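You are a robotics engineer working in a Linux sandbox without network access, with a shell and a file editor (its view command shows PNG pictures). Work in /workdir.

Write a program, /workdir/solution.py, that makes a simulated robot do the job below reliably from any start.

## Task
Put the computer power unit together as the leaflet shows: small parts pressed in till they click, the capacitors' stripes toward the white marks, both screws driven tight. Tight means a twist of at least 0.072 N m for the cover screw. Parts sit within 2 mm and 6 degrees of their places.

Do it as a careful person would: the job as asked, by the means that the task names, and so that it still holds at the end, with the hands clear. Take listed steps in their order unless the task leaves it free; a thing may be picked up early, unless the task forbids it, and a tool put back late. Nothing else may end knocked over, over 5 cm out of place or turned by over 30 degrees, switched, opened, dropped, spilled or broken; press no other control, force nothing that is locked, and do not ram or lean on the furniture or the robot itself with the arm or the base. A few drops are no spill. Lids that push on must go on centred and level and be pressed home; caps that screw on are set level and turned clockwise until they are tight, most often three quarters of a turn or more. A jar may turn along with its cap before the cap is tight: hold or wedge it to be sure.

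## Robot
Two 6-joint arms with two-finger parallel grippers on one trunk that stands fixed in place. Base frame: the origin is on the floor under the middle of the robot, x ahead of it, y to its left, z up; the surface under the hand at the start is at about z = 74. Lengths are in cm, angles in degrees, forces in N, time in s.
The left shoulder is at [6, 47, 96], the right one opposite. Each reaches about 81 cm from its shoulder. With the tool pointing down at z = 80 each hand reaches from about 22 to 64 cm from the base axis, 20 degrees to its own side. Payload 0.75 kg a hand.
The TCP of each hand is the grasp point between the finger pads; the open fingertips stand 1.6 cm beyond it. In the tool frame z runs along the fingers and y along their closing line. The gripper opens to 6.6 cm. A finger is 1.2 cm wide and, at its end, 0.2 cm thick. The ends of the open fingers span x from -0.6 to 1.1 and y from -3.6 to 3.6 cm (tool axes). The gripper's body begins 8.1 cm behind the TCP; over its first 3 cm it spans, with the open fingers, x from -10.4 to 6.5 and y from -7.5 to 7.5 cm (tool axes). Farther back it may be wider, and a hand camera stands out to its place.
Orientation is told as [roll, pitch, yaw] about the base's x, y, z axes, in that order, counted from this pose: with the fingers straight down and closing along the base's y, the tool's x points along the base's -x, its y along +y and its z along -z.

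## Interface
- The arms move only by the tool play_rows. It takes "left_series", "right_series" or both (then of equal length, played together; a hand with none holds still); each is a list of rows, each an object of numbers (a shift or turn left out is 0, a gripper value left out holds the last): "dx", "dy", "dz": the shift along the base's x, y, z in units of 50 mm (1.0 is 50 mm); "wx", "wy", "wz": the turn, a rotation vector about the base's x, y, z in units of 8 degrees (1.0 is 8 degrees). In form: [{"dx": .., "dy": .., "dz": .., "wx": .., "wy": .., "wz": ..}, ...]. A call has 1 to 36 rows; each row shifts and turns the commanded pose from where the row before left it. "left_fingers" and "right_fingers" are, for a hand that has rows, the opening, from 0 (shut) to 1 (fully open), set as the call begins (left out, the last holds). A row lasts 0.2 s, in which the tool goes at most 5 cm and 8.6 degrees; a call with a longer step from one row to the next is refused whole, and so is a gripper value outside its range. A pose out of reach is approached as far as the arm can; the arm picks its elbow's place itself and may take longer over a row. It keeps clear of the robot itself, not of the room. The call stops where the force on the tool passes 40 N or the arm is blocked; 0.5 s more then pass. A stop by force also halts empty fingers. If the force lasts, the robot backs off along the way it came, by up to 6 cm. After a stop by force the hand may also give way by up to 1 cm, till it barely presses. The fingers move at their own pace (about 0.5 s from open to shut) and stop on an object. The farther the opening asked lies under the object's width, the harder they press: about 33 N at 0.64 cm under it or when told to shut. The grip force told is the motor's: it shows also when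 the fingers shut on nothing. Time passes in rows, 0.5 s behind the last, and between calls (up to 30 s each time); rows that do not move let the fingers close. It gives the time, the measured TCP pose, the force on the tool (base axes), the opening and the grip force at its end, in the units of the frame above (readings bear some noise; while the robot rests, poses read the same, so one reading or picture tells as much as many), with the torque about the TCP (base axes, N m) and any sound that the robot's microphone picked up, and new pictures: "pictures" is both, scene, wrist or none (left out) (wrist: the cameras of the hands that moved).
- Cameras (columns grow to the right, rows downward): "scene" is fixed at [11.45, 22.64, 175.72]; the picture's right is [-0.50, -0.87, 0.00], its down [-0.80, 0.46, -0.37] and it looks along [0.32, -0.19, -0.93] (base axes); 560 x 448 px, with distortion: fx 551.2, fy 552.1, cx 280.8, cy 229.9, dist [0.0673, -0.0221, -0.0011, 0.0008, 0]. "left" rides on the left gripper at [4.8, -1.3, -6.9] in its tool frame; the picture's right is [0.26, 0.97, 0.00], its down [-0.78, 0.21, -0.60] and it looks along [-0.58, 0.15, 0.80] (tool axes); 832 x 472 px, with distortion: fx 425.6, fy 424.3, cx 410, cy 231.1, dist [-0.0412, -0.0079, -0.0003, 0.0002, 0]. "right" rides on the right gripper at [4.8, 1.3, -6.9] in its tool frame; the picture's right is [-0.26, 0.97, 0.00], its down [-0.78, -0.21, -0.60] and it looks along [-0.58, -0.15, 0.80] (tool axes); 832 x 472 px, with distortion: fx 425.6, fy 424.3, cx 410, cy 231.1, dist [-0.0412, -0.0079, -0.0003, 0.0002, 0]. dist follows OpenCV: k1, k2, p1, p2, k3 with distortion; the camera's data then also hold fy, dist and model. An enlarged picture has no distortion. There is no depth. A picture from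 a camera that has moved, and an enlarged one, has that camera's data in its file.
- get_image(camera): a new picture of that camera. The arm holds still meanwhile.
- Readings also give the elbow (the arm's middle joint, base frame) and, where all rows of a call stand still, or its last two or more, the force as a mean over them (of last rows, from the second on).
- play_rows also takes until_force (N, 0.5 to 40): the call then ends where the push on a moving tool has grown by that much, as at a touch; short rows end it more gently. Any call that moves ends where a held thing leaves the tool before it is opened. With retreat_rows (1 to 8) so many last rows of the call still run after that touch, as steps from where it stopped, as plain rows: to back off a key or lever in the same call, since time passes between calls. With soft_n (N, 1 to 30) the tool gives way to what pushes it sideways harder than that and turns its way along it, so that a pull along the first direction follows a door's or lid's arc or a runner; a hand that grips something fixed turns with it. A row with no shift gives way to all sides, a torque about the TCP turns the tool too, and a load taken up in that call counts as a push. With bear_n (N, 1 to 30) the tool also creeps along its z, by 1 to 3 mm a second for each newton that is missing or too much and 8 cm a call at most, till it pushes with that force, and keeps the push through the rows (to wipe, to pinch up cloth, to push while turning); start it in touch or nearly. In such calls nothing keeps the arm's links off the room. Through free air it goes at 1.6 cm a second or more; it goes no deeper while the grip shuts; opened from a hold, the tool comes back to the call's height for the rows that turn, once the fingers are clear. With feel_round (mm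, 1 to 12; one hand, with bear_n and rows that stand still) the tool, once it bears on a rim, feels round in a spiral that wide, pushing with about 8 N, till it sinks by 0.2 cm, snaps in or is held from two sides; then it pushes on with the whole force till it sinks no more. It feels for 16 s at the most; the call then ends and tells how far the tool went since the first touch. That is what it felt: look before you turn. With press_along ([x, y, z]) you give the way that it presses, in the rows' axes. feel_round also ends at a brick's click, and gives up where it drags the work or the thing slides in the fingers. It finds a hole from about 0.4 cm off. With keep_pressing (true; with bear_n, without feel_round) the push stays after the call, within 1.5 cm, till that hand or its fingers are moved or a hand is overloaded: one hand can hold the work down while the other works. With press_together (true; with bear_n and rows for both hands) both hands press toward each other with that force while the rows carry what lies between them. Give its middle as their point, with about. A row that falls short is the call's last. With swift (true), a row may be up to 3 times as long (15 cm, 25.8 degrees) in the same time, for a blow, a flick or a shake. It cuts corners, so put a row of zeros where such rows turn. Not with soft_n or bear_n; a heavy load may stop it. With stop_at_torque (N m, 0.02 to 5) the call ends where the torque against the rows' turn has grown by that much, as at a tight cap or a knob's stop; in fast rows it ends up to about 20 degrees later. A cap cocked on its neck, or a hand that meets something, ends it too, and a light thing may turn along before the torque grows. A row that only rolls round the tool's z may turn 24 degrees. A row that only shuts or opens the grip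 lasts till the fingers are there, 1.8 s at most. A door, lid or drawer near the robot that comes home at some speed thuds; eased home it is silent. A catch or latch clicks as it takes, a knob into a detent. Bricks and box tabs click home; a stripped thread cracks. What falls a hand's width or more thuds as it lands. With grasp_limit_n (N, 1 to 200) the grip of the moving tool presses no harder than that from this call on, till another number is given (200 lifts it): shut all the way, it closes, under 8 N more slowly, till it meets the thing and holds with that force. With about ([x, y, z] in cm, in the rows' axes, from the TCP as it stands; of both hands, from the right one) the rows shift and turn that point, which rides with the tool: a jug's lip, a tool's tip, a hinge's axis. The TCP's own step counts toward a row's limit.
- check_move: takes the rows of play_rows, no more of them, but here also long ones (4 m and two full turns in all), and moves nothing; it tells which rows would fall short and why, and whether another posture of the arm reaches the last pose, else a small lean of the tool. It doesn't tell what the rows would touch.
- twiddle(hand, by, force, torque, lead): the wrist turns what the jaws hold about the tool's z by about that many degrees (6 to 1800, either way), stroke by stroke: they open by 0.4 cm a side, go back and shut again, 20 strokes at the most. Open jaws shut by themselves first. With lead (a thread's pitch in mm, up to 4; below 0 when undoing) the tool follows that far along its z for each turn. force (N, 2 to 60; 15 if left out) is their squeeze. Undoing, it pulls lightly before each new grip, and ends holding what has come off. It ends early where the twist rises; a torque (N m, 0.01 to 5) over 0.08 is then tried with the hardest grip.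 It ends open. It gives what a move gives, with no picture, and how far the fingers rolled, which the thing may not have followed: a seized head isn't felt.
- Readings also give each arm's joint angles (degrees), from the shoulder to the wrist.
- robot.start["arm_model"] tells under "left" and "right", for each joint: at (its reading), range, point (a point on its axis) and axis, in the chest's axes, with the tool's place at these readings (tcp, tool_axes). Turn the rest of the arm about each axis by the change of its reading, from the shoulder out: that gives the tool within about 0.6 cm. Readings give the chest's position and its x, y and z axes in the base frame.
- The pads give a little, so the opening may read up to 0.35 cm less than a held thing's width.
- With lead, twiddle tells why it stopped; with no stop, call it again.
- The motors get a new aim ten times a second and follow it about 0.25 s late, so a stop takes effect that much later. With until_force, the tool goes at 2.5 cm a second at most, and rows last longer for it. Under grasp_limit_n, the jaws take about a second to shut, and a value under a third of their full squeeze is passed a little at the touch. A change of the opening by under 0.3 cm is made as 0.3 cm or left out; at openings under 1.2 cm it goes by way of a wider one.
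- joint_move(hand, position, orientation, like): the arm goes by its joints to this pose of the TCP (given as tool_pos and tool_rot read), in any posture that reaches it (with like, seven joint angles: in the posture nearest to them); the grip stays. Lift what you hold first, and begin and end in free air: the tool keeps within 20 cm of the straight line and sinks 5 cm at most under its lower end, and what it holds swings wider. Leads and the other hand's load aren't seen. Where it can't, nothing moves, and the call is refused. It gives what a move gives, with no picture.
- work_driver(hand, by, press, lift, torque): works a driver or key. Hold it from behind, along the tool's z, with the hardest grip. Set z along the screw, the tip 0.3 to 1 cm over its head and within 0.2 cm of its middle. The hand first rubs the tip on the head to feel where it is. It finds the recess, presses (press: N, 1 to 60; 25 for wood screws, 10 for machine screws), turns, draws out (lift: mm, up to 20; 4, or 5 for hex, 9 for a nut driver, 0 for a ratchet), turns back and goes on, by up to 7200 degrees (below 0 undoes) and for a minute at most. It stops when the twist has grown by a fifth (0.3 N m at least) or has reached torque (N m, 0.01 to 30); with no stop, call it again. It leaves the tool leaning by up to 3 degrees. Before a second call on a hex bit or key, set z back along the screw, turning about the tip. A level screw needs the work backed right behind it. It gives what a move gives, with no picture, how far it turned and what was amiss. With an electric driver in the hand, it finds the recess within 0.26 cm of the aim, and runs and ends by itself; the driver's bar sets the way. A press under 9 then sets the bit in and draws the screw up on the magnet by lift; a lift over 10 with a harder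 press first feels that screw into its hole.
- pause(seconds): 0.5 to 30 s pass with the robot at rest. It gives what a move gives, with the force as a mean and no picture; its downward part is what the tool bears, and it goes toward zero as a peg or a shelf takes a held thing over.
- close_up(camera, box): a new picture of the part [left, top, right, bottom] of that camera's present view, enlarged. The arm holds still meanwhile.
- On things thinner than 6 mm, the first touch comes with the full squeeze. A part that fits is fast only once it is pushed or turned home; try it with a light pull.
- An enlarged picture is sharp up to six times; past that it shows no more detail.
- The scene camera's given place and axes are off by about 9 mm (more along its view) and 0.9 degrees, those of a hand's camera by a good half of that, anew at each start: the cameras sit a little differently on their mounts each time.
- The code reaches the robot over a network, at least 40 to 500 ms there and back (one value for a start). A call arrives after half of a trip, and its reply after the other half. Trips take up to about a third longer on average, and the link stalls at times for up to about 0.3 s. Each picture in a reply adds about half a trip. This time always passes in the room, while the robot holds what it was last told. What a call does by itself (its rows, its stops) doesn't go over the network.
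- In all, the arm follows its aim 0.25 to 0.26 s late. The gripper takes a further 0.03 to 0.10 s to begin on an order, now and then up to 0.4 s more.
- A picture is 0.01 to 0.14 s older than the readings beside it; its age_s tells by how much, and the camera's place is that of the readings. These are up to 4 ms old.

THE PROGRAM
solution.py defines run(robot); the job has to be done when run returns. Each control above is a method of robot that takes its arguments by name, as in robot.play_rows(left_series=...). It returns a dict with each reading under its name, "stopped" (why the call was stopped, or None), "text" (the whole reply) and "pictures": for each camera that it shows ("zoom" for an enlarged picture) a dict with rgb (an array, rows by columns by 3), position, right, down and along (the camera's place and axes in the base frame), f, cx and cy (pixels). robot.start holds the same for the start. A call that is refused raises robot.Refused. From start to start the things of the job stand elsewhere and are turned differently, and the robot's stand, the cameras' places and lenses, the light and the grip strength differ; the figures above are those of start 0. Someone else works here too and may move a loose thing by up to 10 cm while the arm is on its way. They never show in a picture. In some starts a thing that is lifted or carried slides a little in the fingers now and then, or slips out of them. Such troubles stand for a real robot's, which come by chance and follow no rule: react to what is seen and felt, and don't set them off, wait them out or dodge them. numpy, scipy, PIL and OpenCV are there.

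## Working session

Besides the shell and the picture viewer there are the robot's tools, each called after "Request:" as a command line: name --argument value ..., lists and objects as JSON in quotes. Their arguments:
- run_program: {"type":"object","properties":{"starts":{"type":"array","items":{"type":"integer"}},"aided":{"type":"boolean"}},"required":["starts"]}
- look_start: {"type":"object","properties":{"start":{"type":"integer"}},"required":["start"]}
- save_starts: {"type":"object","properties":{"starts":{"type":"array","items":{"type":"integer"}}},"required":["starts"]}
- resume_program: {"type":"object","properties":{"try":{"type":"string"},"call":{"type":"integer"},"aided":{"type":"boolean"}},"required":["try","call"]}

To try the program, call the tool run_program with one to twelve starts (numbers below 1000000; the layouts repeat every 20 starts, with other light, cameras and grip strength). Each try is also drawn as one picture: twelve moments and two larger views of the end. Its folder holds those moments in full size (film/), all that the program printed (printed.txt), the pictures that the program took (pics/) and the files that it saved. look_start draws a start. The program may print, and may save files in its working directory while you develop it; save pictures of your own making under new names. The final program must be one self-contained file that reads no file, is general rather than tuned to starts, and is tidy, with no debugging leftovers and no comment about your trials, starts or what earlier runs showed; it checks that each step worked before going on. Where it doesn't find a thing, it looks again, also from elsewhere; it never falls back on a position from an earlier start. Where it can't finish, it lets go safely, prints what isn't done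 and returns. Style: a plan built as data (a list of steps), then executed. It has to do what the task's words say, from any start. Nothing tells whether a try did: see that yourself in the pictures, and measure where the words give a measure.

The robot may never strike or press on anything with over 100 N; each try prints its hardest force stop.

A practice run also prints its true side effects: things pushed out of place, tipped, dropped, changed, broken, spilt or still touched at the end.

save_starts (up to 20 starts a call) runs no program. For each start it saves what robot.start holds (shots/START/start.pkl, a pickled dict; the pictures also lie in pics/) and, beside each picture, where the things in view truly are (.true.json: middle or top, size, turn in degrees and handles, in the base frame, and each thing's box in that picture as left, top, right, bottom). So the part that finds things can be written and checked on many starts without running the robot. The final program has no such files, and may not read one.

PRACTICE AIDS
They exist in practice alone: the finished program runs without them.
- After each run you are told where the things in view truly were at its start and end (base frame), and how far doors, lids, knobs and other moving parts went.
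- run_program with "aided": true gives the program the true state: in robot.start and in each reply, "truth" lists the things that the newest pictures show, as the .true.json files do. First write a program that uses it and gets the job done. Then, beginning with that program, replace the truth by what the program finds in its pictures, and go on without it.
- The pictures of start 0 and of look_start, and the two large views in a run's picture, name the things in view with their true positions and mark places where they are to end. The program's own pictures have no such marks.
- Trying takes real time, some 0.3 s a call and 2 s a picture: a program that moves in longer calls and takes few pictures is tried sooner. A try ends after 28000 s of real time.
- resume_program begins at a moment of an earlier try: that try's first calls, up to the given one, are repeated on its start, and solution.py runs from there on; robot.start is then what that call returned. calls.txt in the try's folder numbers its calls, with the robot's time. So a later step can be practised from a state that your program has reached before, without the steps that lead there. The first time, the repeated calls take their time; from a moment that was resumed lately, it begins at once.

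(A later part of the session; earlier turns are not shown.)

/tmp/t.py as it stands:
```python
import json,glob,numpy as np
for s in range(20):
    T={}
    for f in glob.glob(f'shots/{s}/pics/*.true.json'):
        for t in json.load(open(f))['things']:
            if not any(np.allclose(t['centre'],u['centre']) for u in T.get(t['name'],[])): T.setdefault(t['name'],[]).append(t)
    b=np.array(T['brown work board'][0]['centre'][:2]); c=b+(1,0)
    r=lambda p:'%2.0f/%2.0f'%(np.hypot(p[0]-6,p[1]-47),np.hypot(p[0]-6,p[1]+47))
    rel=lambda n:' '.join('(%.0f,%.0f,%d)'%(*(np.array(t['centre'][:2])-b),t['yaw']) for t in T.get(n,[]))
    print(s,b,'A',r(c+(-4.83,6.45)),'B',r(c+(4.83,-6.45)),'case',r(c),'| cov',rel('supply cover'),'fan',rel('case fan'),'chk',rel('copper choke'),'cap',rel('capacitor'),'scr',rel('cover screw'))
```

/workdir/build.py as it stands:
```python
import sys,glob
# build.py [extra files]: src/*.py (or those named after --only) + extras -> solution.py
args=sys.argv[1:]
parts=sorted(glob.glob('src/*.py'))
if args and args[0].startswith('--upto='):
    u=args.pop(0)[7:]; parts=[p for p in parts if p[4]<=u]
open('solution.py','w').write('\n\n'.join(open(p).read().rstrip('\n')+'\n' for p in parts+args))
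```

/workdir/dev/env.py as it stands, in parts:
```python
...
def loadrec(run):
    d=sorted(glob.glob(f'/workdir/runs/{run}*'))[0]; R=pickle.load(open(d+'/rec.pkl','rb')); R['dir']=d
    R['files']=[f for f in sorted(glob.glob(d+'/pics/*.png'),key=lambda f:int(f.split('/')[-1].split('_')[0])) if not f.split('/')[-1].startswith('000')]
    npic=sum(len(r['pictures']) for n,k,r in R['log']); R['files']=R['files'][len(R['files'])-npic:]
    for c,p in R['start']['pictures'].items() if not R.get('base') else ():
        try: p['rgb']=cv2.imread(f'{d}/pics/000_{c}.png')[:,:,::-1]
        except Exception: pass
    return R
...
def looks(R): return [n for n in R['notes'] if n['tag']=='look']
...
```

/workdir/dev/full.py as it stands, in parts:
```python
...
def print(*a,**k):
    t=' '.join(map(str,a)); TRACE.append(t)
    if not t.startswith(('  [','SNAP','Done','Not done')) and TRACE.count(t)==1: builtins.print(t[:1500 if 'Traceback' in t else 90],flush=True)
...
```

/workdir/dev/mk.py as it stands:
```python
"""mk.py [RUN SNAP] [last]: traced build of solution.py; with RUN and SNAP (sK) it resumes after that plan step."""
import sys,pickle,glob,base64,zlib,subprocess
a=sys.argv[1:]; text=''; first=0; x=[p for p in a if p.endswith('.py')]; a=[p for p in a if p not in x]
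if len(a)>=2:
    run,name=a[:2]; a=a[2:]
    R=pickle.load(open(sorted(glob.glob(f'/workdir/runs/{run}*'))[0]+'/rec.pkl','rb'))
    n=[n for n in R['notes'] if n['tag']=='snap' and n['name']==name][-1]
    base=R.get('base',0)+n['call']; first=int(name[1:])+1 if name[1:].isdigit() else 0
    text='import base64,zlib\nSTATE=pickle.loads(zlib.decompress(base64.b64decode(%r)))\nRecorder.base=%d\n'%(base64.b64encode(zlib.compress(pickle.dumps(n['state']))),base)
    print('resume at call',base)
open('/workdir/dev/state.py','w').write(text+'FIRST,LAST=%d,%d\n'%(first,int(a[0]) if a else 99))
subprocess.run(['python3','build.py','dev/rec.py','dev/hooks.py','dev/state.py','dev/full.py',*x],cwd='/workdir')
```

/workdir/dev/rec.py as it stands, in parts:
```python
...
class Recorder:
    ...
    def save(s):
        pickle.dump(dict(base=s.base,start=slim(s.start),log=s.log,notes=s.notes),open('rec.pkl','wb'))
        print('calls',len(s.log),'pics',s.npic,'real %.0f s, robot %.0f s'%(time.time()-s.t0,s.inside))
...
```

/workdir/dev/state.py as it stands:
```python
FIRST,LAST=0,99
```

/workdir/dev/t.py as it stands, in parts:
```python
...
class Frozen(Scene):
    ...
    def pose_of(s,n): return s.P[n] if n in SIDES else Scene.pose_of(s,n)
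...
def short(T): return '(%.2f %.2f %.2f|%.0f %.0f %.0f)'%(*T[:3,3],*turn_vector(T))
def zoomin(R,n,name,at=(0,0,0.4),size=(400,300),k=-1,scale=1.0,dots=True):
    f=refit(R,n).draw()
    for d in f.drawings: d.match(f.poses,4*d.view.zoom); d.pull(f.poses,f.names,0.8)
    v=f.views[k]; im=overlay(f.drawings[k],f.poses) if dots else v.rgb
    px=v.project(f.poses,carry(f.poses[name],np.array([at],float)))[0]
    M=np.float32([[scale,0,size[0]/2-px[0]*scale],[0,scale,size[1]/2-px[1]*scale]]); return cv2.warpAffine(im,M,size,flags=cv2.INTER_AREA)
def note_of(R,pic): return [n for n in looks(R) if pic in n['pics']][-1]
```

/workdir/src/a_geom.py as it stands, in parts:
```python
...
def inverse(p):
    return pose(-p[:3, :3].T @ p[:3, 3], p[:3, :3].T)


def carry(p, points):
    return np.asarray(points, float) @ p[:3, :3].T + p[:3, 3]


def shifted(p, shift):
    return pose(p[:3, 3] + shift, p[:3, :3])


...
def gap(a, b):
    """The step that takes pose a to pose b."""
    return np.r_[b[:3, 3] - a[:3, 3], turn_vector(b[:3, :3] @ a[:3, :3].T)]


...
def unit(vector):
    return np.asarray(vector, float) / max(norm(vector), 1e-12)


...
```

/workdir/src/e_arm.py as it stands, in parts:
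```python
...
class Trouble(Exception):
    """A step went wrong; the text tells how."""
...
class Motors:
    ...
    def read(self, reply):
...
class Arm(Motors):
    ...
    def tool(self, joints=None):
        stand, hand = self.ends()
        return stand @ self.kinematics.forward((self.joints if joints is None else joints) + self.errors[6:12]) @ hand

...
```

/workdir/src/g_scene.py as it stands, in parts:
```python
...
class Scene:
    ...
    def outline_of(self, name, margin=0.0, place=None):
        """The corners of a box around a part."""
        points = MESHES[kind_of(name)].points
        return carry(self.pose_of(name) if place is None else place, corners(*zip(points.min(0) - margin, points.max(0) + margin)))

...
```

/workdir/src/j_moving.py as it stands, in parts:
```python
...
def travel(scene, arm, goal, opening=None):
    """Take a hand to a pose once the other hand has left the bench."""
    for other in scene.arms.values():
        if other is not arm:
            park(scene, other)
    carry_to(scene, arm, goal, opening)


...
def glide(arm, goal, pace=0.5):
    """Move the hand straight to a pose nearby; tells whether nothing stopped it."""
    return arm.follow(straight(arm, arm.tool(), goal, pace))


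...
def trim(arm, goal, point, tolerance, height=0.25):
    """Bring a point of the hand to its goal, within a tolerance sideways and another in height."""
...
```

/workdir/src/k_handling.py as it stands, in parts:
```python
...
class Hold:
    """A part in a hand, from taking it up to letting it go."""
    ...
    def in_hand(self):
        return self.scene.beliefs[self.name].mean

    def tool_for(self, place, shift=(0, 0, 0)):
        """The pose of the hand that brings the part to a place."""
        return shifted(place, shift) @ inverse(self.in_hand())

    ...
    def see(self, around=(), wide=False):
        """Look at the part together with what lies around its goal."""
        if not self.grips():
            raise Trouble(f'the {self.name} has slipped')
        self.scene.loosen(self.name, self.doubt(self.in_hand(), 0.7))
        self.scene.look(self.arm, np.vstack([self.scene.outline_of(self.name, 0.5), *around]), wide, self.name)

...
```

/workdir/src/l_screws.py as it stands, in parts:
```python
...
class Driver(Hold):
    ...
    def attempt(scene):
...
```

```bash
cd /workdir && cat src/f_terrain.py | sed -n 1,152p; cat dev/rec.py dev/hooks.py | head -80
```

```text
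# ---------------------------------------------------------------- keeping clear

MARGINS = np.array([0.1, 0.2, 0.4, 0.8, 1.5, 2.5, 4.5])


def lattice(xs, ys, zs, spacing):
    """Points on the faces of a box."""
    axes = [np.linspace(a, b, int(math.ceil((b - a) / spacing)) + 1) for a, b in (xs, ys, zs)]
    points = corners(*axes)
    return points[((points == points.min(0)) | (points == points.max(0))).any(1)]


def finger_outline():
    """Points on the finger of the +y side, with the grade of margin that each needs."""
    points = []
    for z in (1.6, 1.25, 0.9, 0.45, 0.0, -0.6, -1.2, -2.0, -2.8, -3.6):
        part = (1.6 - z) / 5.2
        for x in np.linspace(-0.2 - 1.8 * part, 0.8 + 1.2 * part, 3 + int(3 * part)):
            points += [(x, y, z, 0 if z > -0.1 else 1) for y in (0.5 * part, 0.16 + 2.25 * part)]
    knuckle = lattice((-2.8, 2.8), (0.55, 3.2), (-7.0, -4.5), 1.4)
    return np.vstack([points, np.c_[knuckle, np.full(len(knuckle), 2)]])


FINGER = finger_outline()
PALM = np.vstack([np.c_[points, np.full(len(points), grade)] for points, grade in (
    (lattice((-3.1, 3.1), (-7.5, 7.5), (-9.6, -7.2), 1.6), 3),
    (lattice((3.1, 6.5), (-2.6, 2.6), (-9.6, -6.9), 1.8), 3),
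    (lattice((-2.1, 2.1), (-2.1, 2.1), (-2.3, 0), 1.5) @ turn(-25 * Y) + (-8.25, 0, -10.4), 3),
    (lattice((-3.0, 3.0), (-3.0, 3.0), (-22.0, -10.0), 3.0), 4))])


def hand_outline(opening):
    finger = FINGER + (0, opening / 2, 0, 0)
    return np.vstack([finger, finger * (1, -1, 1, 1), PALM])


def surface_points(mesh, count):
    """Points strewn evenly over a mesh, the face of each, and the area that each stands for."""
    a, b, c = (mesh.points[mesh.faces[:, k]] for k in range(3))
    areas = np.cumsum(np.linalg.norm(np.cross(b - a, c - a), axis=1) / 2)
    face = np.searchsorted(areas, (np.arange(count) + 0.5) / count * areas[-1])
    u, v = np.sqrt(np.arange(count) * 0.7549 % 1)[:, None], (np.arange(count) * 0.5698 % 1)[:, None]
    return a[face] * (1 - u) + b[face] * u * (1 - v) + c[face] * u * v, face, areas[-1] / count


class Terrain:
    """How high things stand over each spot. What clears it may also rise straight up."""

    CELL, CORNER, SHAPE = 0.1, np.array([-40.0, -60.0]), (800, 1200)

    def __init__(self, things):
        heights = np.full(self.SHAPE, -1.2, np.float32)
        tops = np.vstack([carry(place, mesh.points)[mesh.faces[mesh.normals @ place[2, :3] > -0.01]]
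                          for mesh, place in things])
        outlines = np.rint((tops[..., 1::-1] - self.CORNER[::-1]) / self.CELL * 16).astype(np.int32)
        levels = tops[..., 2].max(1)
        for k in np.argsort(levels):
            cv2.fillConvexPoly(heights, outlines[k], float(levels[k]), shift=4)
        self.heights, self.grown = heights, np.empty((len(MARGINS), *self.SHAPE), np.float32)
        reached = 0
        for grade, margin in enumerate(MARGINS):
            for reached in range(reached + 1, round(margin / self.CELL) + 1):
                shape = cv2.MORPH_CROSS if reached % 2 else cv2.MORPH_RECT
                heights = cv2.dilate(heights, cv2.getStructuringElement(shape, (3, 3)))
            self.grown[grade] = heights + 0.8 * margin

    def cells(self, points):
        cells = np.clip((points[..., :2] - self.CORNER) / self.CELL + 0.5, 0, np.subtract(self.SHAPE, 1)).astype(int)
        return cells[..., 0], cells[..., 1]

    def room(self, points, grades):
        """How far each point lies over the terrain grown by the margin of its grade."""
        return points[..., 2] - self.grown[(np.clip(grades, 0, len(MARGINS) - 1), *self.cells(points))]

    def clearance(self, tools, outline, extra=0):
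        """The least room of an outline, for each of a stack of poses."""
        points = outline[:, :3] @ np.swapaxes(tools[:, :3, :3], 1, 2) + tools[:, None, :3, 3]
        return self.room(points, outline[:, 3].astype(int) + extra).min(1)

    def forearm_clearance(self, arm, joints):
        swing, upper = np.radians(arm.kinematics.sense * joints[:, 0]), np.radians(joints[:, 1] + UPPER_ARM_BEND)
        lower = np.radians(joints[:, 1] + joints[:, 2])
        along = np.linspace(0.3, 1.0, 6) * FOREARM
        out = UPPER_ARM * np.sin(upper)[:, None] + np.sin(lower)[:, None] * along
        up = UPPER_ARM * np.cos(upper)[:, None] + np.cos(lower)[:, None] * along
        points = np.stack([out * np.cos(swing)[:, None], out * np.sin(swing)[:, None], up - 2.0], -1)
        return self.room(carry(arm.ends()[0], points + arm.kinematics.shoulder), 6).min(1)

    def in_sight(self, eyes, target):
        """Whether the target can be seen from each of these places."""
        rays = eyes - target
        steps = np.arange(1.0, 20.0, 0.2)[:, None, None] * rays / np.linalg.norm(rays, axis=1, keepdims=True) + target
        return (steps[..., 2] > self.heights[self.cells(steps)]).all(0)


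def strain(joints):
    """How awkward postures are; infinite where the arm cannot hold them or steer well."""
    with np.errstate(invalid='ignore'):
        slack = np.minimum(joints - JOINT_LOW, JOINT_HIGH - joints).min(-1)
        stretch = joints[..., 2] - UPPER_ARM_BEND
        usable = (slack > 3) & (stretch > 14) & (joints[..., 4] > 12)
        cost = (np.maximum(35 - stretch, 0) / 20)**2 + (np.maximum(30 - joints[..., 4], 0) / 18)**2
        cost += (np.maximum(15 - slack, 0) / 12)**2 + (joints[..., 3] / 150)**2
    return np.where(usable, cost, np.inf)


def eased(count):
    return (1 - np.cos(np.linspace(0, np.pi, count + 1)[1:])) / 2


def straight(arm, start, end, pace=1.0):
    """Joint angles along the straight line between two poses, a row apart."""
    step = gap(start, end)
    count = int(1.6 * max(norm(step[:3]) / pace, norm(step[3:]) / (3 * pace))) + 1
    return arm.joints_for(np.array([nudged(start, step * part) for part in eased(count)]))


def arch(start, end, rise):
    """Joint angles from one posture to another, with the shoulder raised on the way."""
    count = int(1.6 * max(np.abs((end - start) * (2.2, 2.2, 1.5, 1, 1, 0.7)).max() / 9, rise / 3)) + 2
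    parts = eased(count)
    path = start + parts[:, None] * (end - start)
    lift = rise * 2 * np.sqrt(parts * (1 - parts))
    path[:, 1] -= lift
    path[:, 4] = np.clip(path[:, 4] + lift * np.cos(np.radians(path[:, 3])), 5, JOINT_HIGH[4] - 3)
    return path


def way_to(arm, goal, terrain, outline):
    """Joint angles that lead to a pose: straight up, over everything, and straight down."""
    def stairs(tool, margin):
        lifts = np.array([0.0, 1.5, 3.0, 5.0, 7.0, 9.0, 12.0, 15.0, 18.0, 22.0])
        tools = np.array([shifted(tool, lift * Z) for lift in lifts])
        joints = arm.joints_for(tools)
        fine = (joints[:, 2] > UPPER_ARM_BEND + 12) & (joints > JOINT_LOW).all(1) & (joints < JOINT_HIGH).all(1)
        fine = (fine | (lifts == 0)) & np.isfinite(joints).all(1) & (terrain.clearance(tools, outline, margin) > 0)
        return list(zip(lifts[fine], tools[fine], joints[fine]))[:3]

    start = arm.tool()
    for near, far in ((2, 3), (2, 2), (1, 2), (1, 1), (0, 1), (0, 0)):
        choices = [(up[0] + down[0] + 0.7 * rise, up, down, rise)
                   for up in stairs(start, near) for down in stairs(goal, near) for rise in (0, 4, 8, 13, 19, 27)]
        for _, up, down, rise in sorted(choices, key=lambda choice: choice[0]):
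            path = arch(up[2], down[2], rise)
            dense = np.linspace(np.vstack([up[2], path[:-1]]), path, 3, endpoint=False).reshape(-1, 6)
            tools = np.array([arm.tool(joints) for joints in dense])
            away = np.minimum(*[np.linalg.norm(tools[:, :3, 3] - end[1][:3, 3], axis=1) for end in (up, down)]) > 4
            if (terrain.clearance(tools, outline, near).min() > -0.1 and terrain.forearm_clearance(arm, dense).min() > 0
                    and (terrain.clearance(tools, outline, far)[away] > 0).all()):
                return [*(straight(arm, start, up[1]) if up[0] else ()), *path,
                        *(straight(arm, down[1], goal) if down[0] else ())]
    return None
import pickle,time,traceback,copy
np.set_printoptions(precision=2,suppress=True,linewidth=200)
class Recorder:
    def __init__(s,robot):
        s.robot=robot; s.start=robot.start; s.Refused=robot.Refused; s.log=[]; s.notes=[]; s.npic=0; s.t0=time.time(); s.inside=0
    def __getattr__(s,name):
        if name.startswith('__'): raise AttributeError(name)
        def call(**k):
            t=time.time(); r=getattr(s.robot,name)(**k); s.inside+=time.time()-t
            for p in (r.get('pictures') or {}).values(): p['index']=s.npic; s.npic+=1
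            s.log.append((name,k,slim(r))); return r
        return call
    def note(s,tag,**k): s.notes.append(dict(tag=tag,call=len(s.log),**copy.deepcopy(k)))
    def save(s):
        pickle.dump(dict(base=s.base,start=slim(s.start),log=s.log,notes=s.notes),open('rec.pkl','wb'))
        print('calls',len(s.log),'pics',s.npic,'real %.0f s, robot %.0f s'%(time.time()-s.t0,s.inside))
def slim(r):
    r=dict(r); r['pictures']={c:{k:v for k,v in p.items() if k!='rgb'} for c,p in (r.get('pictures') or {}).items()}; return r
def instrument(robot):
    old=Scene.adopt
    def adopt(S,arm,fit):
        robot.note('look',side=arm.side,poses=fit.poses,before=S.poses(),mount=arm.mount,gape=arm.gape(),pics=[v.index for v in fit.views],support={n:fit.support(n) for n in fit.poses},parents={n:b.parent for n,b in S.beliefs.items()})
        old(S,arm,fit)
    Scene.adopt=adopt
    init=View.__init__
    def vinit(v,picture,*a,**k): init(v,picture,*a,**k); v.index=picture.get('index')
    View.__init__=vinit
def snapshot(S,tag):
    st=dict(beliefs={n:tuple(b) for n,b in S.beliefs.items()},extra={k:v for k,v in vars(S).items() if k not in('robot','arms','beliefs','hold')},
            hold={k:(tuple(v) if k=='grasp' else v) for k,v in vars(S.hold).items() if k not in ('scene','arm','helper')} if S.hold else None,
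            arms={s:{k:v for k,v in vars(a).items() if k not in('robot','kinematics','reply')} for s,a in S.arms.items()},
            wide={s:{k:v for k,v in S.robot.start['pictures'][s].items() if k!='rgb'} for s in S.arms})
    S.robot.note('snap',name=tag,state=st); print('SNAP',tag,'call',len(S.robot.log)+S.robot.base)
def restore(robot,st):
    robot.start=dict(robot.start); robot.start['pictures']={s:dict(p,rgb=np.zeros((472,832,3),np.uint8)) for s,p in st['wide'].items()}
    S=Scene(robot); S.beliefs={n:Belief(*b) for n,b in st['beliefs'].items()}; vars(S).update(st['extra'])
    if st.get('hold'):
        S.hold=Driver.__new__(Driver); vars(S.hold).update({k:(Grasp(*v) if k=='grasp' else v) for k,v in st['hold'].items()},scene=S,arm=S.arms['right'],helper=S.arms['left'])
    for s,a in S.arms.items():
        vars(a).update(st['arms'][s])
        if 'told_mount' not in st['arms'][s]: a.told_mount=TOLD0[s]
        a.crept(a.read,robot.start)
    return S
Recorder.base=0
TOLD0={s:np.array(m) for s,m in {'left': [[0.25665787185464833, -0.7741103248157537, -0.578688121382054, 4.804037574830012], [0.9665022860761922, 0.20572887299101522, 0.1534567099456418, -1.2480795429292542], [0.00026043144404004664, -0.5986892648373568, 0.8009813333305389, -6.905846829617829], [0.0, 0.0, 0.0, 1.0]], 'right': [[-0.25620152866852064, -0.7746355652753939, -0.5781872687273419, 4.755389290191996], [0.9666227621871533, -0.2059967606978659, -0.1523344025611542, 1.2461388001309643], [-0.0011010583957298762, -0.5979172815636428, 0.801557054786465, -6.911006496128863], [0.0, 0.0, 0.0, 1.0]]}.items()}
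```

```bash
cd /workdir && for s in 20 21 22 23 24 25 26 27 28 29 30 31; do echo "== $s"; grep -E "PLAN (fuse|choke|card|capacitor).*final True|pressed|sits_right" runs/039_start$s/trace.txt | awk '{ if ($3=="PLAN") printf "\n%s %s %s %s:", $4,$5,$6,$7; else if ($3=="pressed") printf " p%s", $5; else printf " [%s]", $4 }' | cut -c1-110; echo; done 2>&1 | head -120
```

```text
== 20
 p0 [True]
fuse left lean 8>7: p0 p1 [True]
choke left lean 14>15: p1

== 21
 p0 [True]

== 22

== 23
 p0 [True]
fuse left lean 8>7: p0 p1 [True]
choke left lean 8>7: p2 [True]
card left lean 7>8: p3 [True]
capacitor 1 left lean: p4 [True]
capacitor 2 left lean: p5 [True] p0 [True] p0 [True] [True] [False]

== 24
 p0 [True]
fuse left lean 7>7: p1 [True]
choke left lean 8>8: p2 [True]
card left lean 0>1: p3 [True]
capacitor 1 left lean: p4 [True]
capacitor 2 left lean: p5 [True] p0 [True] p0 [True] [True] [True]

== 25
 p0 [True]
fuse left lean 0>0: p1 [True]
choke left lean 5>7: p2 [True]
card left lean 15>15: p3 [True]
capacitor 1 left lean: p4 [True]
capacitor 2 left lean: p5 [True] p0 [True] p0 [True] [True] [True]

== 26
 p0 [True]
fuse left lean 8>7: p0 p0 [True]
choke left lean 6>7: p0 p0 [True]
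card left lean 0>0: p1 [True]
capacitor 1 right lean: p1 [True]
capacitor 2 left lean: p2 [True] p1 [True] p1 [True] [True] [True]

== 27
 p0 [True]
fuse left lean 0>0: p1 [True]
choke left lean 7>7: p2 [True]
card left lean 0>0: p3 [True]
capacitor 1 left lean: p4 [True]
capacitor 2 left lean: p5 [True] p0 [True] p0 [True] [True] [True]

== 28
 p0 [True]
fuse left lean 0>0: p1 [True]
choke left lean 7>7: p1
choke left lean 5>8:
choke left lean 12>15:
choke left lean 5>7:

== 29
 p0 [True]
fuse left lean 10>10: p1 [True]
choke left lean 9>8: p2 [True]
card left lean 15>15: p3 [True]
capacitor 1 left lean: p4 [True]
capacitor 2 left lean: p5 [True] p0 [True] p0 [True] [True] [True]

== 30
 p0 [True]
fuse left lean 0>0: p1 [True]
choke left lean 7>7: p2 [True]
card left lean 0>0: p3 [True]
capacitor 1 left lean: p4 [False]
capacitor 2 left lean: p5 [True] p0 [True] p0 [True] [True] [True]

== 31
 p0 [True]
fuse left lean 8>7: p0 p1 [True]
choke left lean 11>8: p1 p2 [False]
card left lean 0>0: p3 [True]
capacitor 1 left lean: p4 [True]
capacitor 2 left lean: p5 [True] p5 [True] p0 [True] [True] [True]
```

```bash
cd /workdir && cat > dev/x_feel.py <<'EOF'
def feel(arm, force, width):
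    arm.read(arm.robot.play_rows(**{arm.side+'_series':[{}]*2}, bear_n=force, feel_round=width, press_along=[0,0,-1]))
    arm.lead=np.zeros(6); arm.push=np.zeros(6)
    return ' | '.join(l for l in arm.reply['text'].split('\n') if not any(l.startswith(w) for w in ('left_','right_','chest','time')))
def x_insert(self, seat, fitting):
    scene, arm, name = self.scene, self.arm, self.name
    P=builtins.print
    def place(): return scene.pose_of(fitting.parent) @ seat
    def goal(shift): return self.tool_for(place(), shift)
    def look(wide=False):
        self.see([scene.outline_of(name, 1.5, place())], wide)
        return self.in_hand()[:3, 3]
    gate=np.array(fitting.gates[0])+0.1*Z
    travel(scene, arm, goal(gate + 1.5 * Z))
    foot = look(True)
    ray=unit(scene.pose_of(name)[:3,3]-(arm.tool()@arm.mount)[:3,3]); P('ray',ray,'q',arm.joints,'lean',np.degrees(np.arccos(-arm.tool()[2,2])))
    for off in OFFS:
        g=gate+(*off,0)
        glide(arm, goal(g)); trim(arm, goal(g), foot, 0.15); foot=look(); trim(arm, goal(g), foot, 0.05, 0.25)
        before=carry(arm.tool(),foot); t=arm.reply['time']; inh=self.in_hand()
        text=feel(arm,FORCE,WIDTH)
        after=carry(arm.tool(),foot); t=arm.reply['time']-t
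        foot=look()
        P('off',off,'t %.0f'%t,'from',before-place()[:3,3],'to',after-place()[:3,3],'seen',gap(place(),scene.pose_of(name)),'slid',gap(inh,self.in_hand()),'pic',scene.robot.npic-1,'\n   ',text[:330])
        glide(arm, shifted(arm.tool(),1.2*Z)); foot=look()
    raise Trouble('end')
Hold.insert=x_insert
OFFS=[(0,0),(0.25,0),(-0.25,0),(0,0.25),(0,-0.25),(0.3,0.3),(-0.3,-0.3)]
FORCE,WIDTH=6,5
def persist(scene,attempt,*a): attempt(scene,*a)
PLAN=[(t,persist,*a) for t,f,*a in PLAN]
def leave(scene): pass
EOF
python3 dev/mk.py 039_start23 s10 11 dev/x_feel.py
```

```text
resume at call 698
```

Request:
resume_program --try "039_start23" --call 698

```text
start 23: the program ran to its end; ended at 1641 s after 118 calls; force stops 3, the hardest at 42 N; side effects: psu cover is still touched; psu screw1 is still touched; picture: runs/041_start23/film.png
truly, at the start (base frame, cm): supply board middle [48.5, 17.6, 78.6], turned -90.0 degrees; case fan middle [54.3, 34.2, 79.2], turned 23.0 degrees; supply cover middle [46.1, -28.3, 79.8], turned -96.0 degrees; ceramic fuse middle [31.0, 17.5, 76.3], turned -90.0 degrees; copper choke middle [41.6, 38.3, 75.8], turned 163.0 degrees; control card middle [31.0, 27.0, 77.8], turned -90.0 degrees; capacitor middle [32.6, -9.6, 76.3], turned 2.0 degrees; capacitor middle [39.2, 20.8, 76.3], turned 6.0 degrees; cover screw middle [28.8, -19.7, 75.5], turned 155.0 degrees; cover screw middle [35.2, -24.7, 75.5], turned -47.0 degrees; cross screwdriver middle [33.8, -30.9, 85.4], turned -115.0 degrees; steel supply case middle [43.5, 0.4, 79.3], turned -90.0 degrees; brown work board middle [42.5, 0.5, 78.3], turned -90.0 degrees; power unit leaflet middle [71.0, -3.4, 87.3], turned -86.0 degrees
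truly, at the end (base frame, cm): supply board middle [43.5, 1.2, 78.3], turned -90.0 degrees; case fan middle [41.2, -5.5, 79.4], turned -90.0 degrees; supply cover middle [43.5, 0.5, 80.5], turned 90.0 degrees; ceramic fuse middle [38.2, 2.5, 77.5], turned -90.0 degrees; copper choke middle [42.9, 4.1, 78.1], turned -90.0 degrees; control card middle [40.1, 0.2, 78.8], turned -91.0 degrees; capacitor middle [47.8, 0.3, 78.3], turned -89.0 degrees; cover screw middle [48.4, -4.8, 84.3], turned -105.0 degrees; cover screw middle [35.2, -24.7, 75.5], turned -47.0 degrees; steel supply case middle [43.5, 0.4, 79.3], turned -90.0 degrees; brown work board middle [42.5, 0.5, 78.3], turned -90.0 degrees; power unit leaflet middle [71.0, -3.4, 87.3], turned -86.0 degrees; cross screwdriver middle [33.8, -30.9, 85.4], turned -115.0 degrees
0.01 0.02 1.19] to [-0.12 -0.75  0.08] seen [-0.04 -0.79 -0.01  1.4  -0.54 -0.11] slid [ 0.02  0.01  0.   -0.04  0.81  0.02] pic 9 
    right joints allow a turn about the tool's z of: [270.0, -70.0] | the right tool went since the first touch: [-0.14, -0.93, -0.7] | stops so far: 3, the hardest at 42 N | stopped in row 2 (right hand): it sank and bears again, or is held from two sides; the commanded pose is now the measured one
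off (0.25, 0) t 19 from [0.28 0.   1.28] to [0.12 0.05 0.24] seen [ 0.12  0.03  0.23  4.02 -2.43  0.72] slid [-0.04  0.02 -0.04  0.01  0.36 -0.09] pic 12 
    right joints allow a turn about the tool's z of: [280.0, -70.0] | the right tool went since the first touch: [-0.57, -0.34, -0.48] | stops so far: 3, the hardest at 42 N
off (-0.25, 0) t 19 from [-0.2   0.06  1.45] to [0.13 0.69 0.39] seen [ 0.14  0.62  0.38  0.52 -1.49 -1.54] slid [ 0.01  0.01  0.   -0.2   0.25  0.26] pic 15 
    right joints allow a turn about the tool's z of: [270.0, -70.0] | the right tool went since the first touch: [-0.08, 0.22, -0.03] | stops so far: 3, the hardest at 42 N
off (0, 0.25) t 19 from [0.01 0.25 1.26] to [0.34 0.77 0.36] seen [ 0.36  0.7   0.34 -0.07 -1.67 -0.29] slid [ 0.01  0.   -0.04 -0.31  1.88  0.16] pic 18 
    right joints allow a turn about the tool's z of: [270.0, -70.0] | the right tool went since the first touch: [0.08, 0.17, -0.02] | stops so far: 3, the hardest at 42 N
off (0, -0.25) t 18 from [-0.03 -0.2   1.07] to [0.48 0.77 0.42] seen [ 0.49  0.76  0.34  1.6   0.33 -0.65] slid [-0.    0.    0.   -0.12 -0.02  0.18] pic 21 
    right joints allow a turn about the tool's z of: [270.0, -70.0] | the right tool went since the first touch: [0.28, 0.72, -0.05] | stops so far: 3, the hardest at 42 N
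off (0.3, 0.3) t 19 from [0.33 0.36 1.19] to [0.88 1.22 0.46] seen [ 0.9   1.16  0.39 -0.03 -1.65  0.36] slid [ 0.01 -0.   -0.01 -0.11  0.93 -0.  ] pic 24 
    right joints allow a turn about the tool's z of: [270.0, -70.0] | the right tool went since the first touch: [0.04, 0.44, 0.0] | stops so far: 3, the hardest at 42 N
off (-0.3, -0.3) t 20 from [-0.26 -0.34  1.27] to [0.2  0.77 0.44] seen [ 0.24  0.71  0.34  0.23  0.25 -0.36] slid [ 0.01  0.    0.01 -0.09  0.09  0.02] pic 27 
    right joints allow a turn about the tool's z of: [280.0, -70.0] | the right tool went since the first touch: [0.3, 0.84, -0.08] | stops so far: 3, the hardest at 42 N
Could not set the first screw in its hole: end.
calls 118 pics 29 real 561 s, robot 526 s
```

```bash
cd /workdir && head -c 900 runs/041_start23/printed.txt; echo; ls runs/041_start23/pics | head -40 | tr '\n' ' '; grep -n "look" runs/041_start23/trace.txt | head -30; cat dev/off.py | head -60
```

```text
ray [-0.1   0.94 -0.33] q [ 28.94  46.73  62.82  51.66  69.11 -95.44] lean 47.20882307621861
off (0, 0) t 11 from [0.01 0.02 1.19] to [-0.12 -0.75  0.08] seen [-0.04 -0.79 -0.01  1.4  -0.54 -0.11] slid [ 0.02  0.01  0.   -0.04  0.81  0.02] pic 9 
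    right joints allow a turn about the tool's z of: [270.0, -70.0] | the right tool went since the first touch: [-0.14, -0.93, -0.7] | stops so far: 3, the hardest at 42 N | stopped in row 2 (right hand): it sank and bears again, or is held from two sides; the commanded pose is now the measured one
off (0.25, 0) t 19 from [0.28 0.   1.28] to [0.12 0.05 0.24] seen [ 0.12  0.03  0.23  4.02 -2.43  0.72] slid [-0.04  0.02 -0.04  0.01  0.36 -0.09] pic 12 
    right joints allow a turn about the tool's z of: [280.0, -70.0] | the right tool went since the first touch: [-0.57, -0.34, -0.48] | stops so far: 3, the hardest at 42 N
off (-0.25, 0) t 19 fro
760_zoom.json 760_zoom.png 764_right.json 764_right.png 765_zoom.json 765_zoom.png 770_right.json 770_right.png 771_zoom.json 771_zoom.png 773_zoom.json 773_zoom.png 785_zoom.json 785_zoom.png 787_right.json 787_right.png 788_zoom.json 788_zoom.png 790_zoom.json 790_zoom.png 794_zoom.json 794_zoom.png 796_zoom.json 796_zoom.png 799_zoom.json 799_zoom.png 807_zoom.json 807_zoom.png 809_zoom.json 809_zoom.png 813_zoom.json 813_zoom.png 819_zoom.json 819_zoom.png 821_zoom.json 821_zoom.png 827_zoom.json 827_zoom.png 833_zoom.json 833_zoom.png 2:  [702 t1326] look rw reg 0.87/334 pic 0
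3:  [703 t1326] look rz reg 0.91/257 screw 1 0.81/57 (-15.34 -20.51 0.12|45 78 95) pic 1
6:  [708 t1357] look rwz reg 0.87/810 screw 1 0.76/92 (-15.31 -20.53 0.12|45 78 95) pic 3
8:  [710 t1360] look rz reg 0.89/298 screw 1 0.79/50 (-15.32 -20.52 0.12|44 78 96) pic 4
11:  [722 t1381] look rz reg 0.88/176 screw 1 0.84/81 (-15.37 -20.67 2.93|45 78 96) pic 5
14:  [725 t1388] look rwz reg 0.72/1457 screw 1 0.81/79 (4.92 -6.30 10.96|-0 1 -165) pic 7
16:  [727 t1392] look rz reg 0.75/694 screw 1 0.81/48 (4.93 -6.49 8.96|0 0 -165) pic 8
18:  [731 t1406] look rz reg 0.73/644 screw 1 0.84/25 (4.81 -7.07 7.87|1 2 -165) pic 9
19:  [733 t1409] look rz reg 0.75/708 screw 1 0.61/46 (4.70 -7.06 8.87|1 2 -165) pic 10
21:  [736 t1413] look rz reg 0.79/667 screw 1 0.63/49 (5.23 -6.34 9.33|0 1 -165) pic 11
23:  [743 t1441] look rz reg 0.73/602 screw 1 0.69/25 (4.92 -6.26 8.09|5 5 -164) pic 12
24:  [745 t1444] look rz reg 0.73/575 screw 1 0.61/25 (4.45 -6.82 8.14|4 3 -164) pic 13
26:  [749 t1450] look rz reg 0.79/627 screw 1 0.42/39 (4.56 -6.26 9.04|0 -0 -165) pic 14
28:  [755 t1477] look rz reg 0.84/620 screw 1 0.62/26 (4.91 -5.70 8.20|3 0 -167) pic 15
29:  [757 t1480] look rz reg 0.84/757 screw 1 0.63/25 (4.88 -5.69 8.20|2 -1 -167) pic 16
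31:  [763 t1490] look rz reg 0.87/642 screw 1 0.43/42 (4.80 -6.12 9.24|-1 2 -165) pic 17
33:  [768 t1516] look rz reg 0.85/626 screw 1 0.66/22 (5.13 -5.64 8.16|3 -0 -165) pic 18
34:  [770 t1518] look rz reg 0.84/630 screw 1 0.64/28 (5.12 -5.63 8.15|2 0 -166) pic 19
36:  [776 t1528] look rz reg 0.86/666 screw 1 0.45/42 (4.84 -6.74 8.92|0 2 -165) pic 20
38:  [787 t1562] look rz reg 0.84/625 screw 1 0.66/22 (5.27 -5.59 8.17|0 2 -166) pic 21
39:  [789 t1565] look rz reg 0.85/619 screw 1 0.63/23 (4.92 -5.64 8.16|-1 2 -165) pic 22
41:  [793 t1571] look rz reg 0.88/631 screw 1 0.41/42 (5.20 -6.17 8.91|0 -1 -165) pic 23
43:  [805 t1607] look rz reg 0.86/565 screw 1 0.55/22 (5.66 -5.19 8.22|3 -0 -165) pic 24
44:  [807 t1610] look rz reg 0.83/622 screw 1 0.64/33 (5.63 -5.87 8.23|1 -2 -165) pic 25
46:  [812 t1618] look rz reg 0.86/681 screw 1 0.54/56 (4.50 -6.69 9.08|-0 -0 -165) pic 26
48:  [814 t1638] look rz reg 0.84/545 screw 1 0.74/54 (5.00 -5.65 8.16|0 0 -166) pic 27
49:  [816 t1640] look rz reg 0.84/607 screw 1 0.69/35 (4.99 -5.68 8.18|-1 -2 -166) pic 28
exec(open('/workdir/dev/env.py').read())
class Fake:
    def __init__(s,R): s.start=R['start']
def truth_of(R):
    T={}
    for r in [R['start']]+[l[2] for l in R['log']]:
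        for t in r.get('truth') or []:
            if not any(u['centre']==t['centre'] for u in T.get(t['name'],[])): T.setdefault(t['name'],[]).append(t)
    return T
def survey_views(R):
    """yields (scene, arm, tag, picture) in order, with readings set"""
    S=Scene(Fake(R)); notes={n['call']:n for n in R['notes']}
    for i,(name,k,r) in enumerate(R['log']):
        for a in S.arms.values():
            if name=='play_rows' and a.side+'_series' in k: a.read(r)
        if i+1 in notes:
            n=notes[i+1]; a=S.arms[n['side']]
            if n['tag']=='high': a.mount=n['mount']
            yield S,a,n['tag'],picof(R,r['pictures'][a.side])
def register(S,a,pic,R):
    own=View(pic,'base',a.reading@a.mount); p=R['start']['pictures']['scene']; sc=View(p,'base',camera_pose(p))
    v=View(pic,a.side,a.mount,finger_bodies(a.side,a.opening,True)); out=[]
    for stand in (inverse(locate_bench([own])),inverse(locate_bench([own,sc])),S.arms['left'].ends()[0]):
        a.stand=stand
        f=S.fit(a,[v]); f.search(a.side,a.belief().spread,(16,8,4)).refine(12,8,5,4); out.append((f.support()[0],stand,f))
        if out[-1][0]>0.68: break
    _,a.stand,f=max(out,key=lambda o:o[0]); return f
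KIND={'supply cover':'cover','case fan':'fan','capacitor':'capacitor','copper choke':'choke','cover screw':'screw'}
```

```bash
cd /workdir && export OMP_NUM_THREADS=1 OPENBLAS_NUM_THREADS=1; rm -f v/a.png; cat > /tmp/a.py <<'EOF'
exec(open('/workdir/dev/t.py').read())
R=loadrec('041_start23')
ims=[]
for pic in (8,9,12,15):
    n=note_of(R,pic)
    ims.append(zoomin(R,n,'screw 1',size=(420,330),dots=False))
for pic in (8,9,12,15):
    n=note_of(R,pic)
    ims.append(zoomin(R,n,'screw 1',size=(420,330),dots=True))
from PIL import Image
Image.fromarray(np.vstack([np.hstack(ims[:4]),np.hstack(ims[4:])])).save('v/a.png')
EOF
python3 /tmp/a.py
```

```text
(no output)
```

View /workdir/v/a.png

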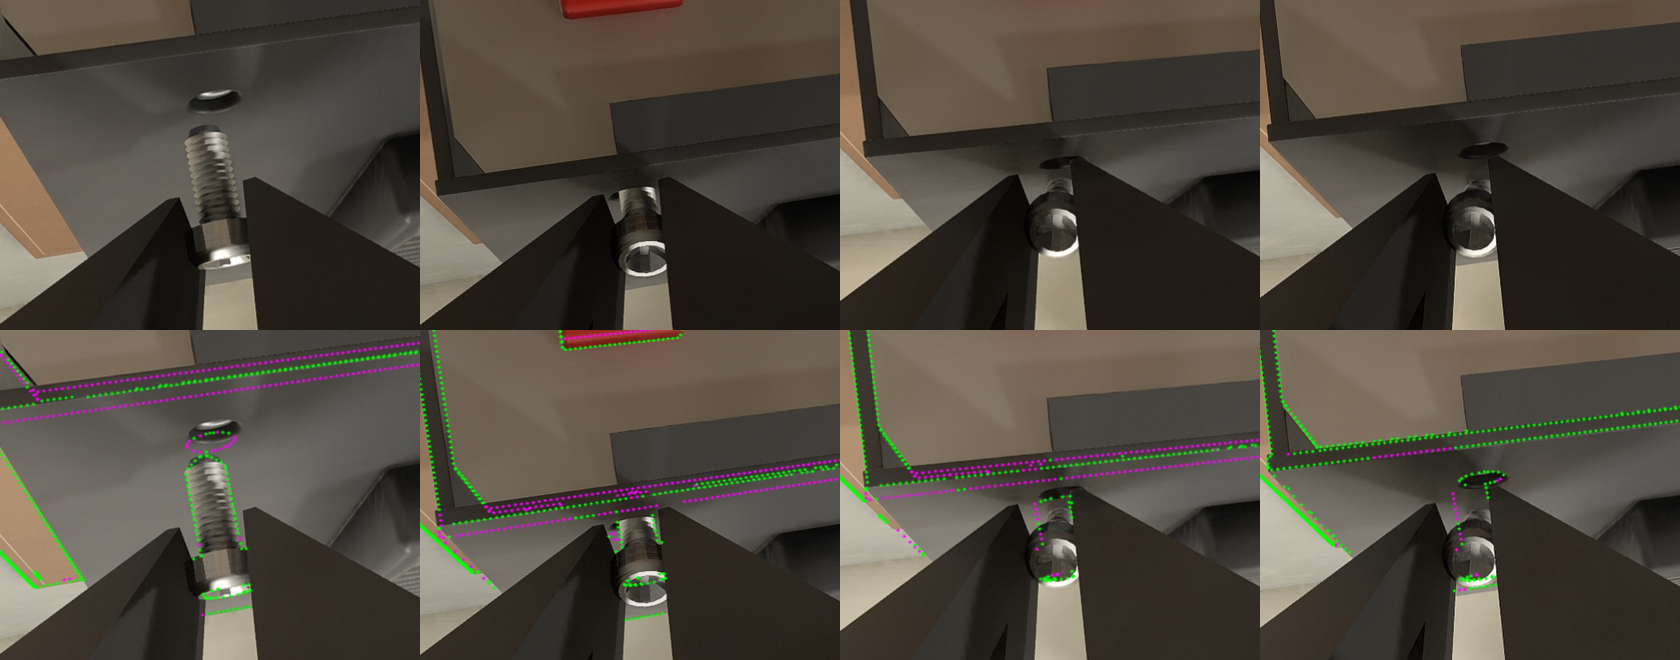

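```bash
cd /workdir && export OMP_NUM_THREADS=1 OPENBLAS_NUM_THREADS=1; cat > /tmp/a.py <<'EOF'
exec(open('/workdir/dev/t.py').read())
R=loadrec('041_start23')
for n in looks(R)[5:16]:
    P=n['poses']; print(n['pics'],'cover',short(inverse(P['case'])@P['cover']),'case',short(P['case']))
for s in range(23,32):
    R=loadrec('039_start%d'%s)
    L=[n for n in looks(R) if n['parents'].get('cover')=='case']
    if L: print(s,*[short(inverse(n['poses']['case'])@n['poses']['cover']) for n in (L[0],L[len(L)//4],L[-1])],'case',short(L[-1]['poses']['case']))
EOF
python3 /tmp/a.py; for s in 20 26 28; do echo == $s; grep -A22 "PLAN choke.*final True" runs/039_start$s/trace.txt | grep -v "^  \[[0-9]* t[0-9]*\] trim" | tail -n +7 | head -12 | cut -c1-150; done
```

```text
[6, 7] cover (0.05 0.15 0.81|0 -0 0) case (1.02 -0.02 0.03|-0 0 -0)
[8] cover (0.03 0.17 0.80|-0 -0 -0) case (1.03 -0.02 0.02|-0 0 0)
[9] cover (0.04 0.17 0.80|-0 -0 0) case (1.02 -0.04 0.03|-0 0 -0)
[10] cover (0.04 0.17 0.78|-0 -0 0) case (1.02 -0.04 0.02|-0 0 -0)
[11] cover (0.04 0.16 0.76|-0 -0 0) case (1.02 -0.03 0.01|-0 0 -0)
[12] cover (0.03 0.17 0.76|-0 -0 -0) case (1.02 -0.04 0.01|-0 0 -0)
[13] cover (0.03 0.17 0.75|-0 -0 -0) case (1.02 -0.05 0.00|-0 0 -0)
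[14] cover (0.01 0.16 0.74|-0 -0 -0) case (1.01 -0.07 0.00|-0 0 -0)
[15] cover (0.01 0.16 0.74|-0 -0 -0) case (1.01 -0.07 -0.00|-0 0 -0)
[16] cover (0.01 0.16 0.74|-0 -0 -0) case (1.01 -0.07 -0.00|-0 0 -0)
[17] cover (0.01 0.16 0.75|-0 -0 -0) case (1.01 -0.07 -0.00|-0 0 -0)
23 (0.03 0.14 0.83|0 -0 -0) (0.05 0.21 0.76|-0 -0 0) (0.02 0.05 0.75|-1 -1 -0) case (1.04 -0.19 -0.03|0 -0 0)
24 (-0.03 0.08 0.80|1 0 0) (-0.06 -0.01 0.61|0 0 0) (0.04 0.05 0.68|0 -0 0) case (1.09 0.00 0.10|0 -0 -0)
25 (0.00 0.06 0.89|0 1 -180) (-0.06 -0.09 0.79|0 0 -180) (-0.03 -0.02 0.75|1 0 -180) case (1.05 -0.03 0.05|-0 0 -0)
26 (-0.04 0.17 0.88|0 1 -0) (0.04 0.07 0.77|-0 -0 -0) (-0.01 0.01 0.73|0 0 -0) case (1.03 0.03 0.01|0 -0 -0)
27 (0.05 0.18 0.87|-0 0 -180) (-0.00 -0.04 0.72|-0 0 -180) (-0.03 -0.02 0.75|0 -0 -180) case (1.02 0.01 0.02|0 -0 0)
29 (0.03 0.14 0.87|0 -0 -0) (0.07 0.02 0.72|0 -0 -0) (0.03 0.05 0.72|0 -1 0) case (1.08 -0.06 0.04|-0 -0 -0)
30 (0.03 0.11 0.81|0 -0 0) (-0.04 -0.08 0.70|0 0 -0) (-0.00 0.06 0.71|0 -0 -0) case (1.08 -0.03 0.09|0 -0 0)
31 (-0.01 0.03 0.80|0 0 0) (-0.05 -0.10 0.75|0 0 0) (-0.03 -0.02 0.76|0 -0 0) case (1.05 -0.04 0.04|0 -0 0)
== 20
  [232 t402] travel left (0.63 3.46 7.13|-120 120 13) q [ 50  52  54 -10  84 143] cpu 0.2
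  [234 t402] look lwz reg 0.73/2572 choke 0.80/226 (-0.29 3.41 3.89|1 -0 0) pic 78
  [236 t405] look lz reg 0.76/1405 choke 0.75/84 (-0.70 3.66 1.90|1 0 0) pic 79
  [244 t419] lower left [-0.08  0.13 -0.4   0.5   0.33  0.94] F [ 0.2 -1.1  4.5]
  [245 t419] look lz reg 0.78/1302 choke 0.65/50 (-0.59 3.44 1.53|-1 -0 -1) pic 80
  [253 t433] PLAY left False: stops so far: 1, the hardest at 54 N | stopped in row 7 (left hand): the force on the tool passed its limit at 54 N (the
  [254 t434] pressed clicks 1
  [257 t445] travel left (0.80 3.76 8.30|-0 -180 1) q [45 43 67  0 69 46] cpu 0.1
  [259 t445] look lwz reg 0.65/2053 choke 0.32/131 (-0.88 4.80 0.65|-9 -3 -2) pic 82
Setback: the choke is not where it was.
  [261 t452] travel left (-1.18 7.00 20.74|31 -154 25) q [34 29 72 27 82 53] cpu 0.1
  [262 t452] look lw reg 0.70/1301 pic 83
== 26
  [249 t458] travel left (0.61 3.13 6.78|-123 -122 -8) q [ 55  53  52  -3  83 -32] cpu 0.3
  [251 t458] look lwz reg 0.76/2152 choke 0.75/248 (-0.50 3.70 3.66|0 -0 180) pic 80
  [253 t461] look lz reg 0.74/1078 choke 0.70/132 (-0.51 3.55 2.16|0 0 180) pic 81
  [257 t469] lower left [ 0.07  0.1  -0.43 -0.3  -0.09  0.48] F [-7.7 10.6  2.6]
  [258 t469] look lz reg 0.72/1076 choke 0.61/120 (-0.69 3.58 1.54|1 -1 180) pic 82
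  [265 t480] PLAY left False: stops so far: 2, the hardest at 40 N | stopped in row 8 (left hand): the force on the tool passed its limit at 40 N (the
  [266 t482] PLAY left False: stops so far: 3, the hardest at 59 N | stopped in row 7 (left hand): the force on the tool passed its limit at 59 N (the
  [267 t483] pressed clicks 0
  [270 t494] travel left (-0.04 3.33 8.35|180 0 -0) q [  53   44   66    1   70 -124] cpu 0.1
  [272 t494] look lwz reg 0.72/2049 choke 0.65/170 (-0.61 3.64 0.92|-1 -1 178) pic 84
  [275 t502] lower left [-0.04 -0.01 -0.64  0.07 -0.09  0.48] F [-6.6  8.2  8.7]
== 28
  [258 t486] travel left (0.11 3.18 8.37|-179 2 -15) q [  50   57   42  -12   75 -132] cpu 0.1
  [260 t486] look lwz reg 0.73/1639 choke 0.70/156 (-0.37 3.20 4.40|-1 0 180) pic 83
  [264 t493] look lz reg 0.74/816 choke 0.77/81 (-0.50 3.59 2.07|0 -1 -179) pic 84
  [274 t510] lower left [-0.2   0.15 -0.39  0.61  0.39  0.56] F [-9.4 11.1  2.1]
  [275 t510] look lz reg 0.75/640 choke 0.77/78 (-0.34 3.39 1.56|-1 1 180) pic 85
  [283 t524] PLAY left False: stops so far: 1, the hardest at 45 N | stopped in row 7 (left hand): the force on the tool passed its limit at 45 N (the
  [284 t525] pressed clicks 1
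  [287 t536] travel left (0.68 3.46 8.63|110 130 -11) q [ 45  54  47   3  69 -41] cpu 0.1
  [289 t536] look lwz reg 0.71/2827 choke 0.47/215 (-0.32 3.49 1.05|-4 3 -179) pic 87
Setback: the choke is not where it was.
  [291 t545] travel left (-0.74 4.22 21.61|59 -148 32) q [39 42 48 23 79 77] cpu 0.1
  [292 t545] look lw reg 0.75/1221 pic 88
```

```bash
cd /workdir && cat dev/x_body.py | head -30; cat runs/040_start1/printed.txt | head -30; grep -n "SNAP s15" runs/039_start31/trace.txt; sed -n '/SNAP s15/,$p' runs/039_start31/trace.txt | cut -c1-170 | head -70
```

```text
def run(robot):
    S=Scene(robot); arm=S.arms['left']; swing_high(S.arms['right'],PARKED); swing_high(arm,pose((32,28,100),tool_rotation(0)))
    rng=np.random.default_rng(0); out=[]
    arm.set_opening(2.0)
    for k in range(1100):
        while True:
            T=pose((rng.uniform(18,26),rng.uniform(12,42),rng.uniform(76.5,83)),turn(rng.uniform(-45,10)*-Y)@turn(rng.uniform(-45,45)*X)@tool_rotation(rng.choice([90,-90,rng.uniform(-180,180)])))
            q=arm.kinematics.backward(T)
            if np.isfinite(q).all() and np.isfinite(strain(q)): break
        tools=[arm.kinematics.forward(p) for p in np.linspace(arm.joints,q,6)]
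        rows=[as_row(gap(a,b)) for a,b in zip(tools,tools[1:])]
        try: t=robot.check_move(left_series=rows)['text']
        except robot.Refused as e: t='REFUSED'
        out.append((T,q,t))
    pickle.dump((out,arm.reading,arm.joints+arm.lead,arm.joints),open('body.pkl','wb'))
    print(sum('body' in t for _,_,t in out),sum('no clear posture' in t for _,_,t in out))
307 307
644:SNAP s15 call 1273
SNAP s15 call 1273
Done: drive the first screw tight.
  [1273 t2630] stroke Stroke(cost=np.float64(5.136212755508624), first=np.int64(105), span=110)
  [1274 t2634] travel right (5.85 -6.31 27.35|-108 81 55) q [ 39  40  51  56  67 -73] cpu 0.1
  [1296 t2659] twists from 105 F 0.0 [0.15 0.17 0.15 0.16 0.12 0.19 0.19 0.1  0.11 0.05 0.05 0.09 0.11 0.1  0.11 0.12 0.12 0.11 0.15 0.17 0.12 0.  ]
  [1301 t2671] look lwz reg 0.83/1601 driver 0.84/186 (4.96 -6.22 10.44|-1 -0 161) pic 319
  [1305 t2677] look lwz reg 0.86/1177 driver 0.88/159 (5.06 -6.24 10.38|-1 -1 161) pic 321
  [1315 t2695] trim left [-0.27  0.01 -0.1   0.16 -0.26 -0.16]
  [1317 t2696] look lz reg 0.88/619 driver 0.91/78 (5.05 -6.47 9.38|1 0 160) pic 322
  [1325 t2709] trim left [ 0.02  0.    0.03 -0.01 -1.06 -0.03]
  [1327 t2710] look lz reg 0.88/629 driver 0.92/80 (4.78 -6.40 9.13|2 0 160) pic 323
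  [1328 t2713] lower left [-0.04 -0.05 -0.24 -0.21 -0.76 -0.47] F [-14.5 -11.   -0.8]
  [1330 t2714] look lz reg 0.88/617 driver 0.91/78 (4.81 -6.43 8.71|1 1 161) pic 324
  [1333 t2717] look lz reg 0.87/650 driver 0.91/80 (4.94 -6.51 8.60|1 0 161) pic 325
  [1333 t2717] seated [ 0.18 -0.08 -0.32]
  [1341 t2732] twists from 105 F 10 [0.22 0.24 0.3  0.37 0.37 0.38 0.47]
  [1343 t2736] STROKE (True, np.int64(35))
SNAP s16 call 1343
Done: drive the second screw tight.
  [1345 t2745] travel right (-9.04 -30.72 26.79|59 114 -31) q [ 71  15  94 -39 105 133] cpu 0.1
  [1349 t2752] look lwz reg 0.82/488 driver 0.20/107 (-8.46 -31.53 11.18|-4 -4 0) pic 327
  [1353 t2759] look lwz reg 0.85/519 driver 0.09/140 (-8.55 -31.51 11.18|-4 -3 0) pic 329
  [1356 t2766] trim left [ 0.06  0.02  0.16  0.48 -0.12 -0.16]
  [1357 t2769] lower left [ 0.18 -0.06 -0.05  1.13 -0.62 -0.03] F [-0.6  2.3  1.2]
  [1359 t2770] look lz reg 0.84/424 driver 0.09/82 (-10.22 -30.84 6.92|-1 1 -0) pic 330
  [1362 t2786] lower left [ 0.09  0.17  0.08  0.35 -0.4  -0.09] F [-0.8 -2.1  1.6]
SNAP s17 call 1365
Done: put the driver back.
calls 1366 pics 331 real 3482 s, robot 3061 s
```

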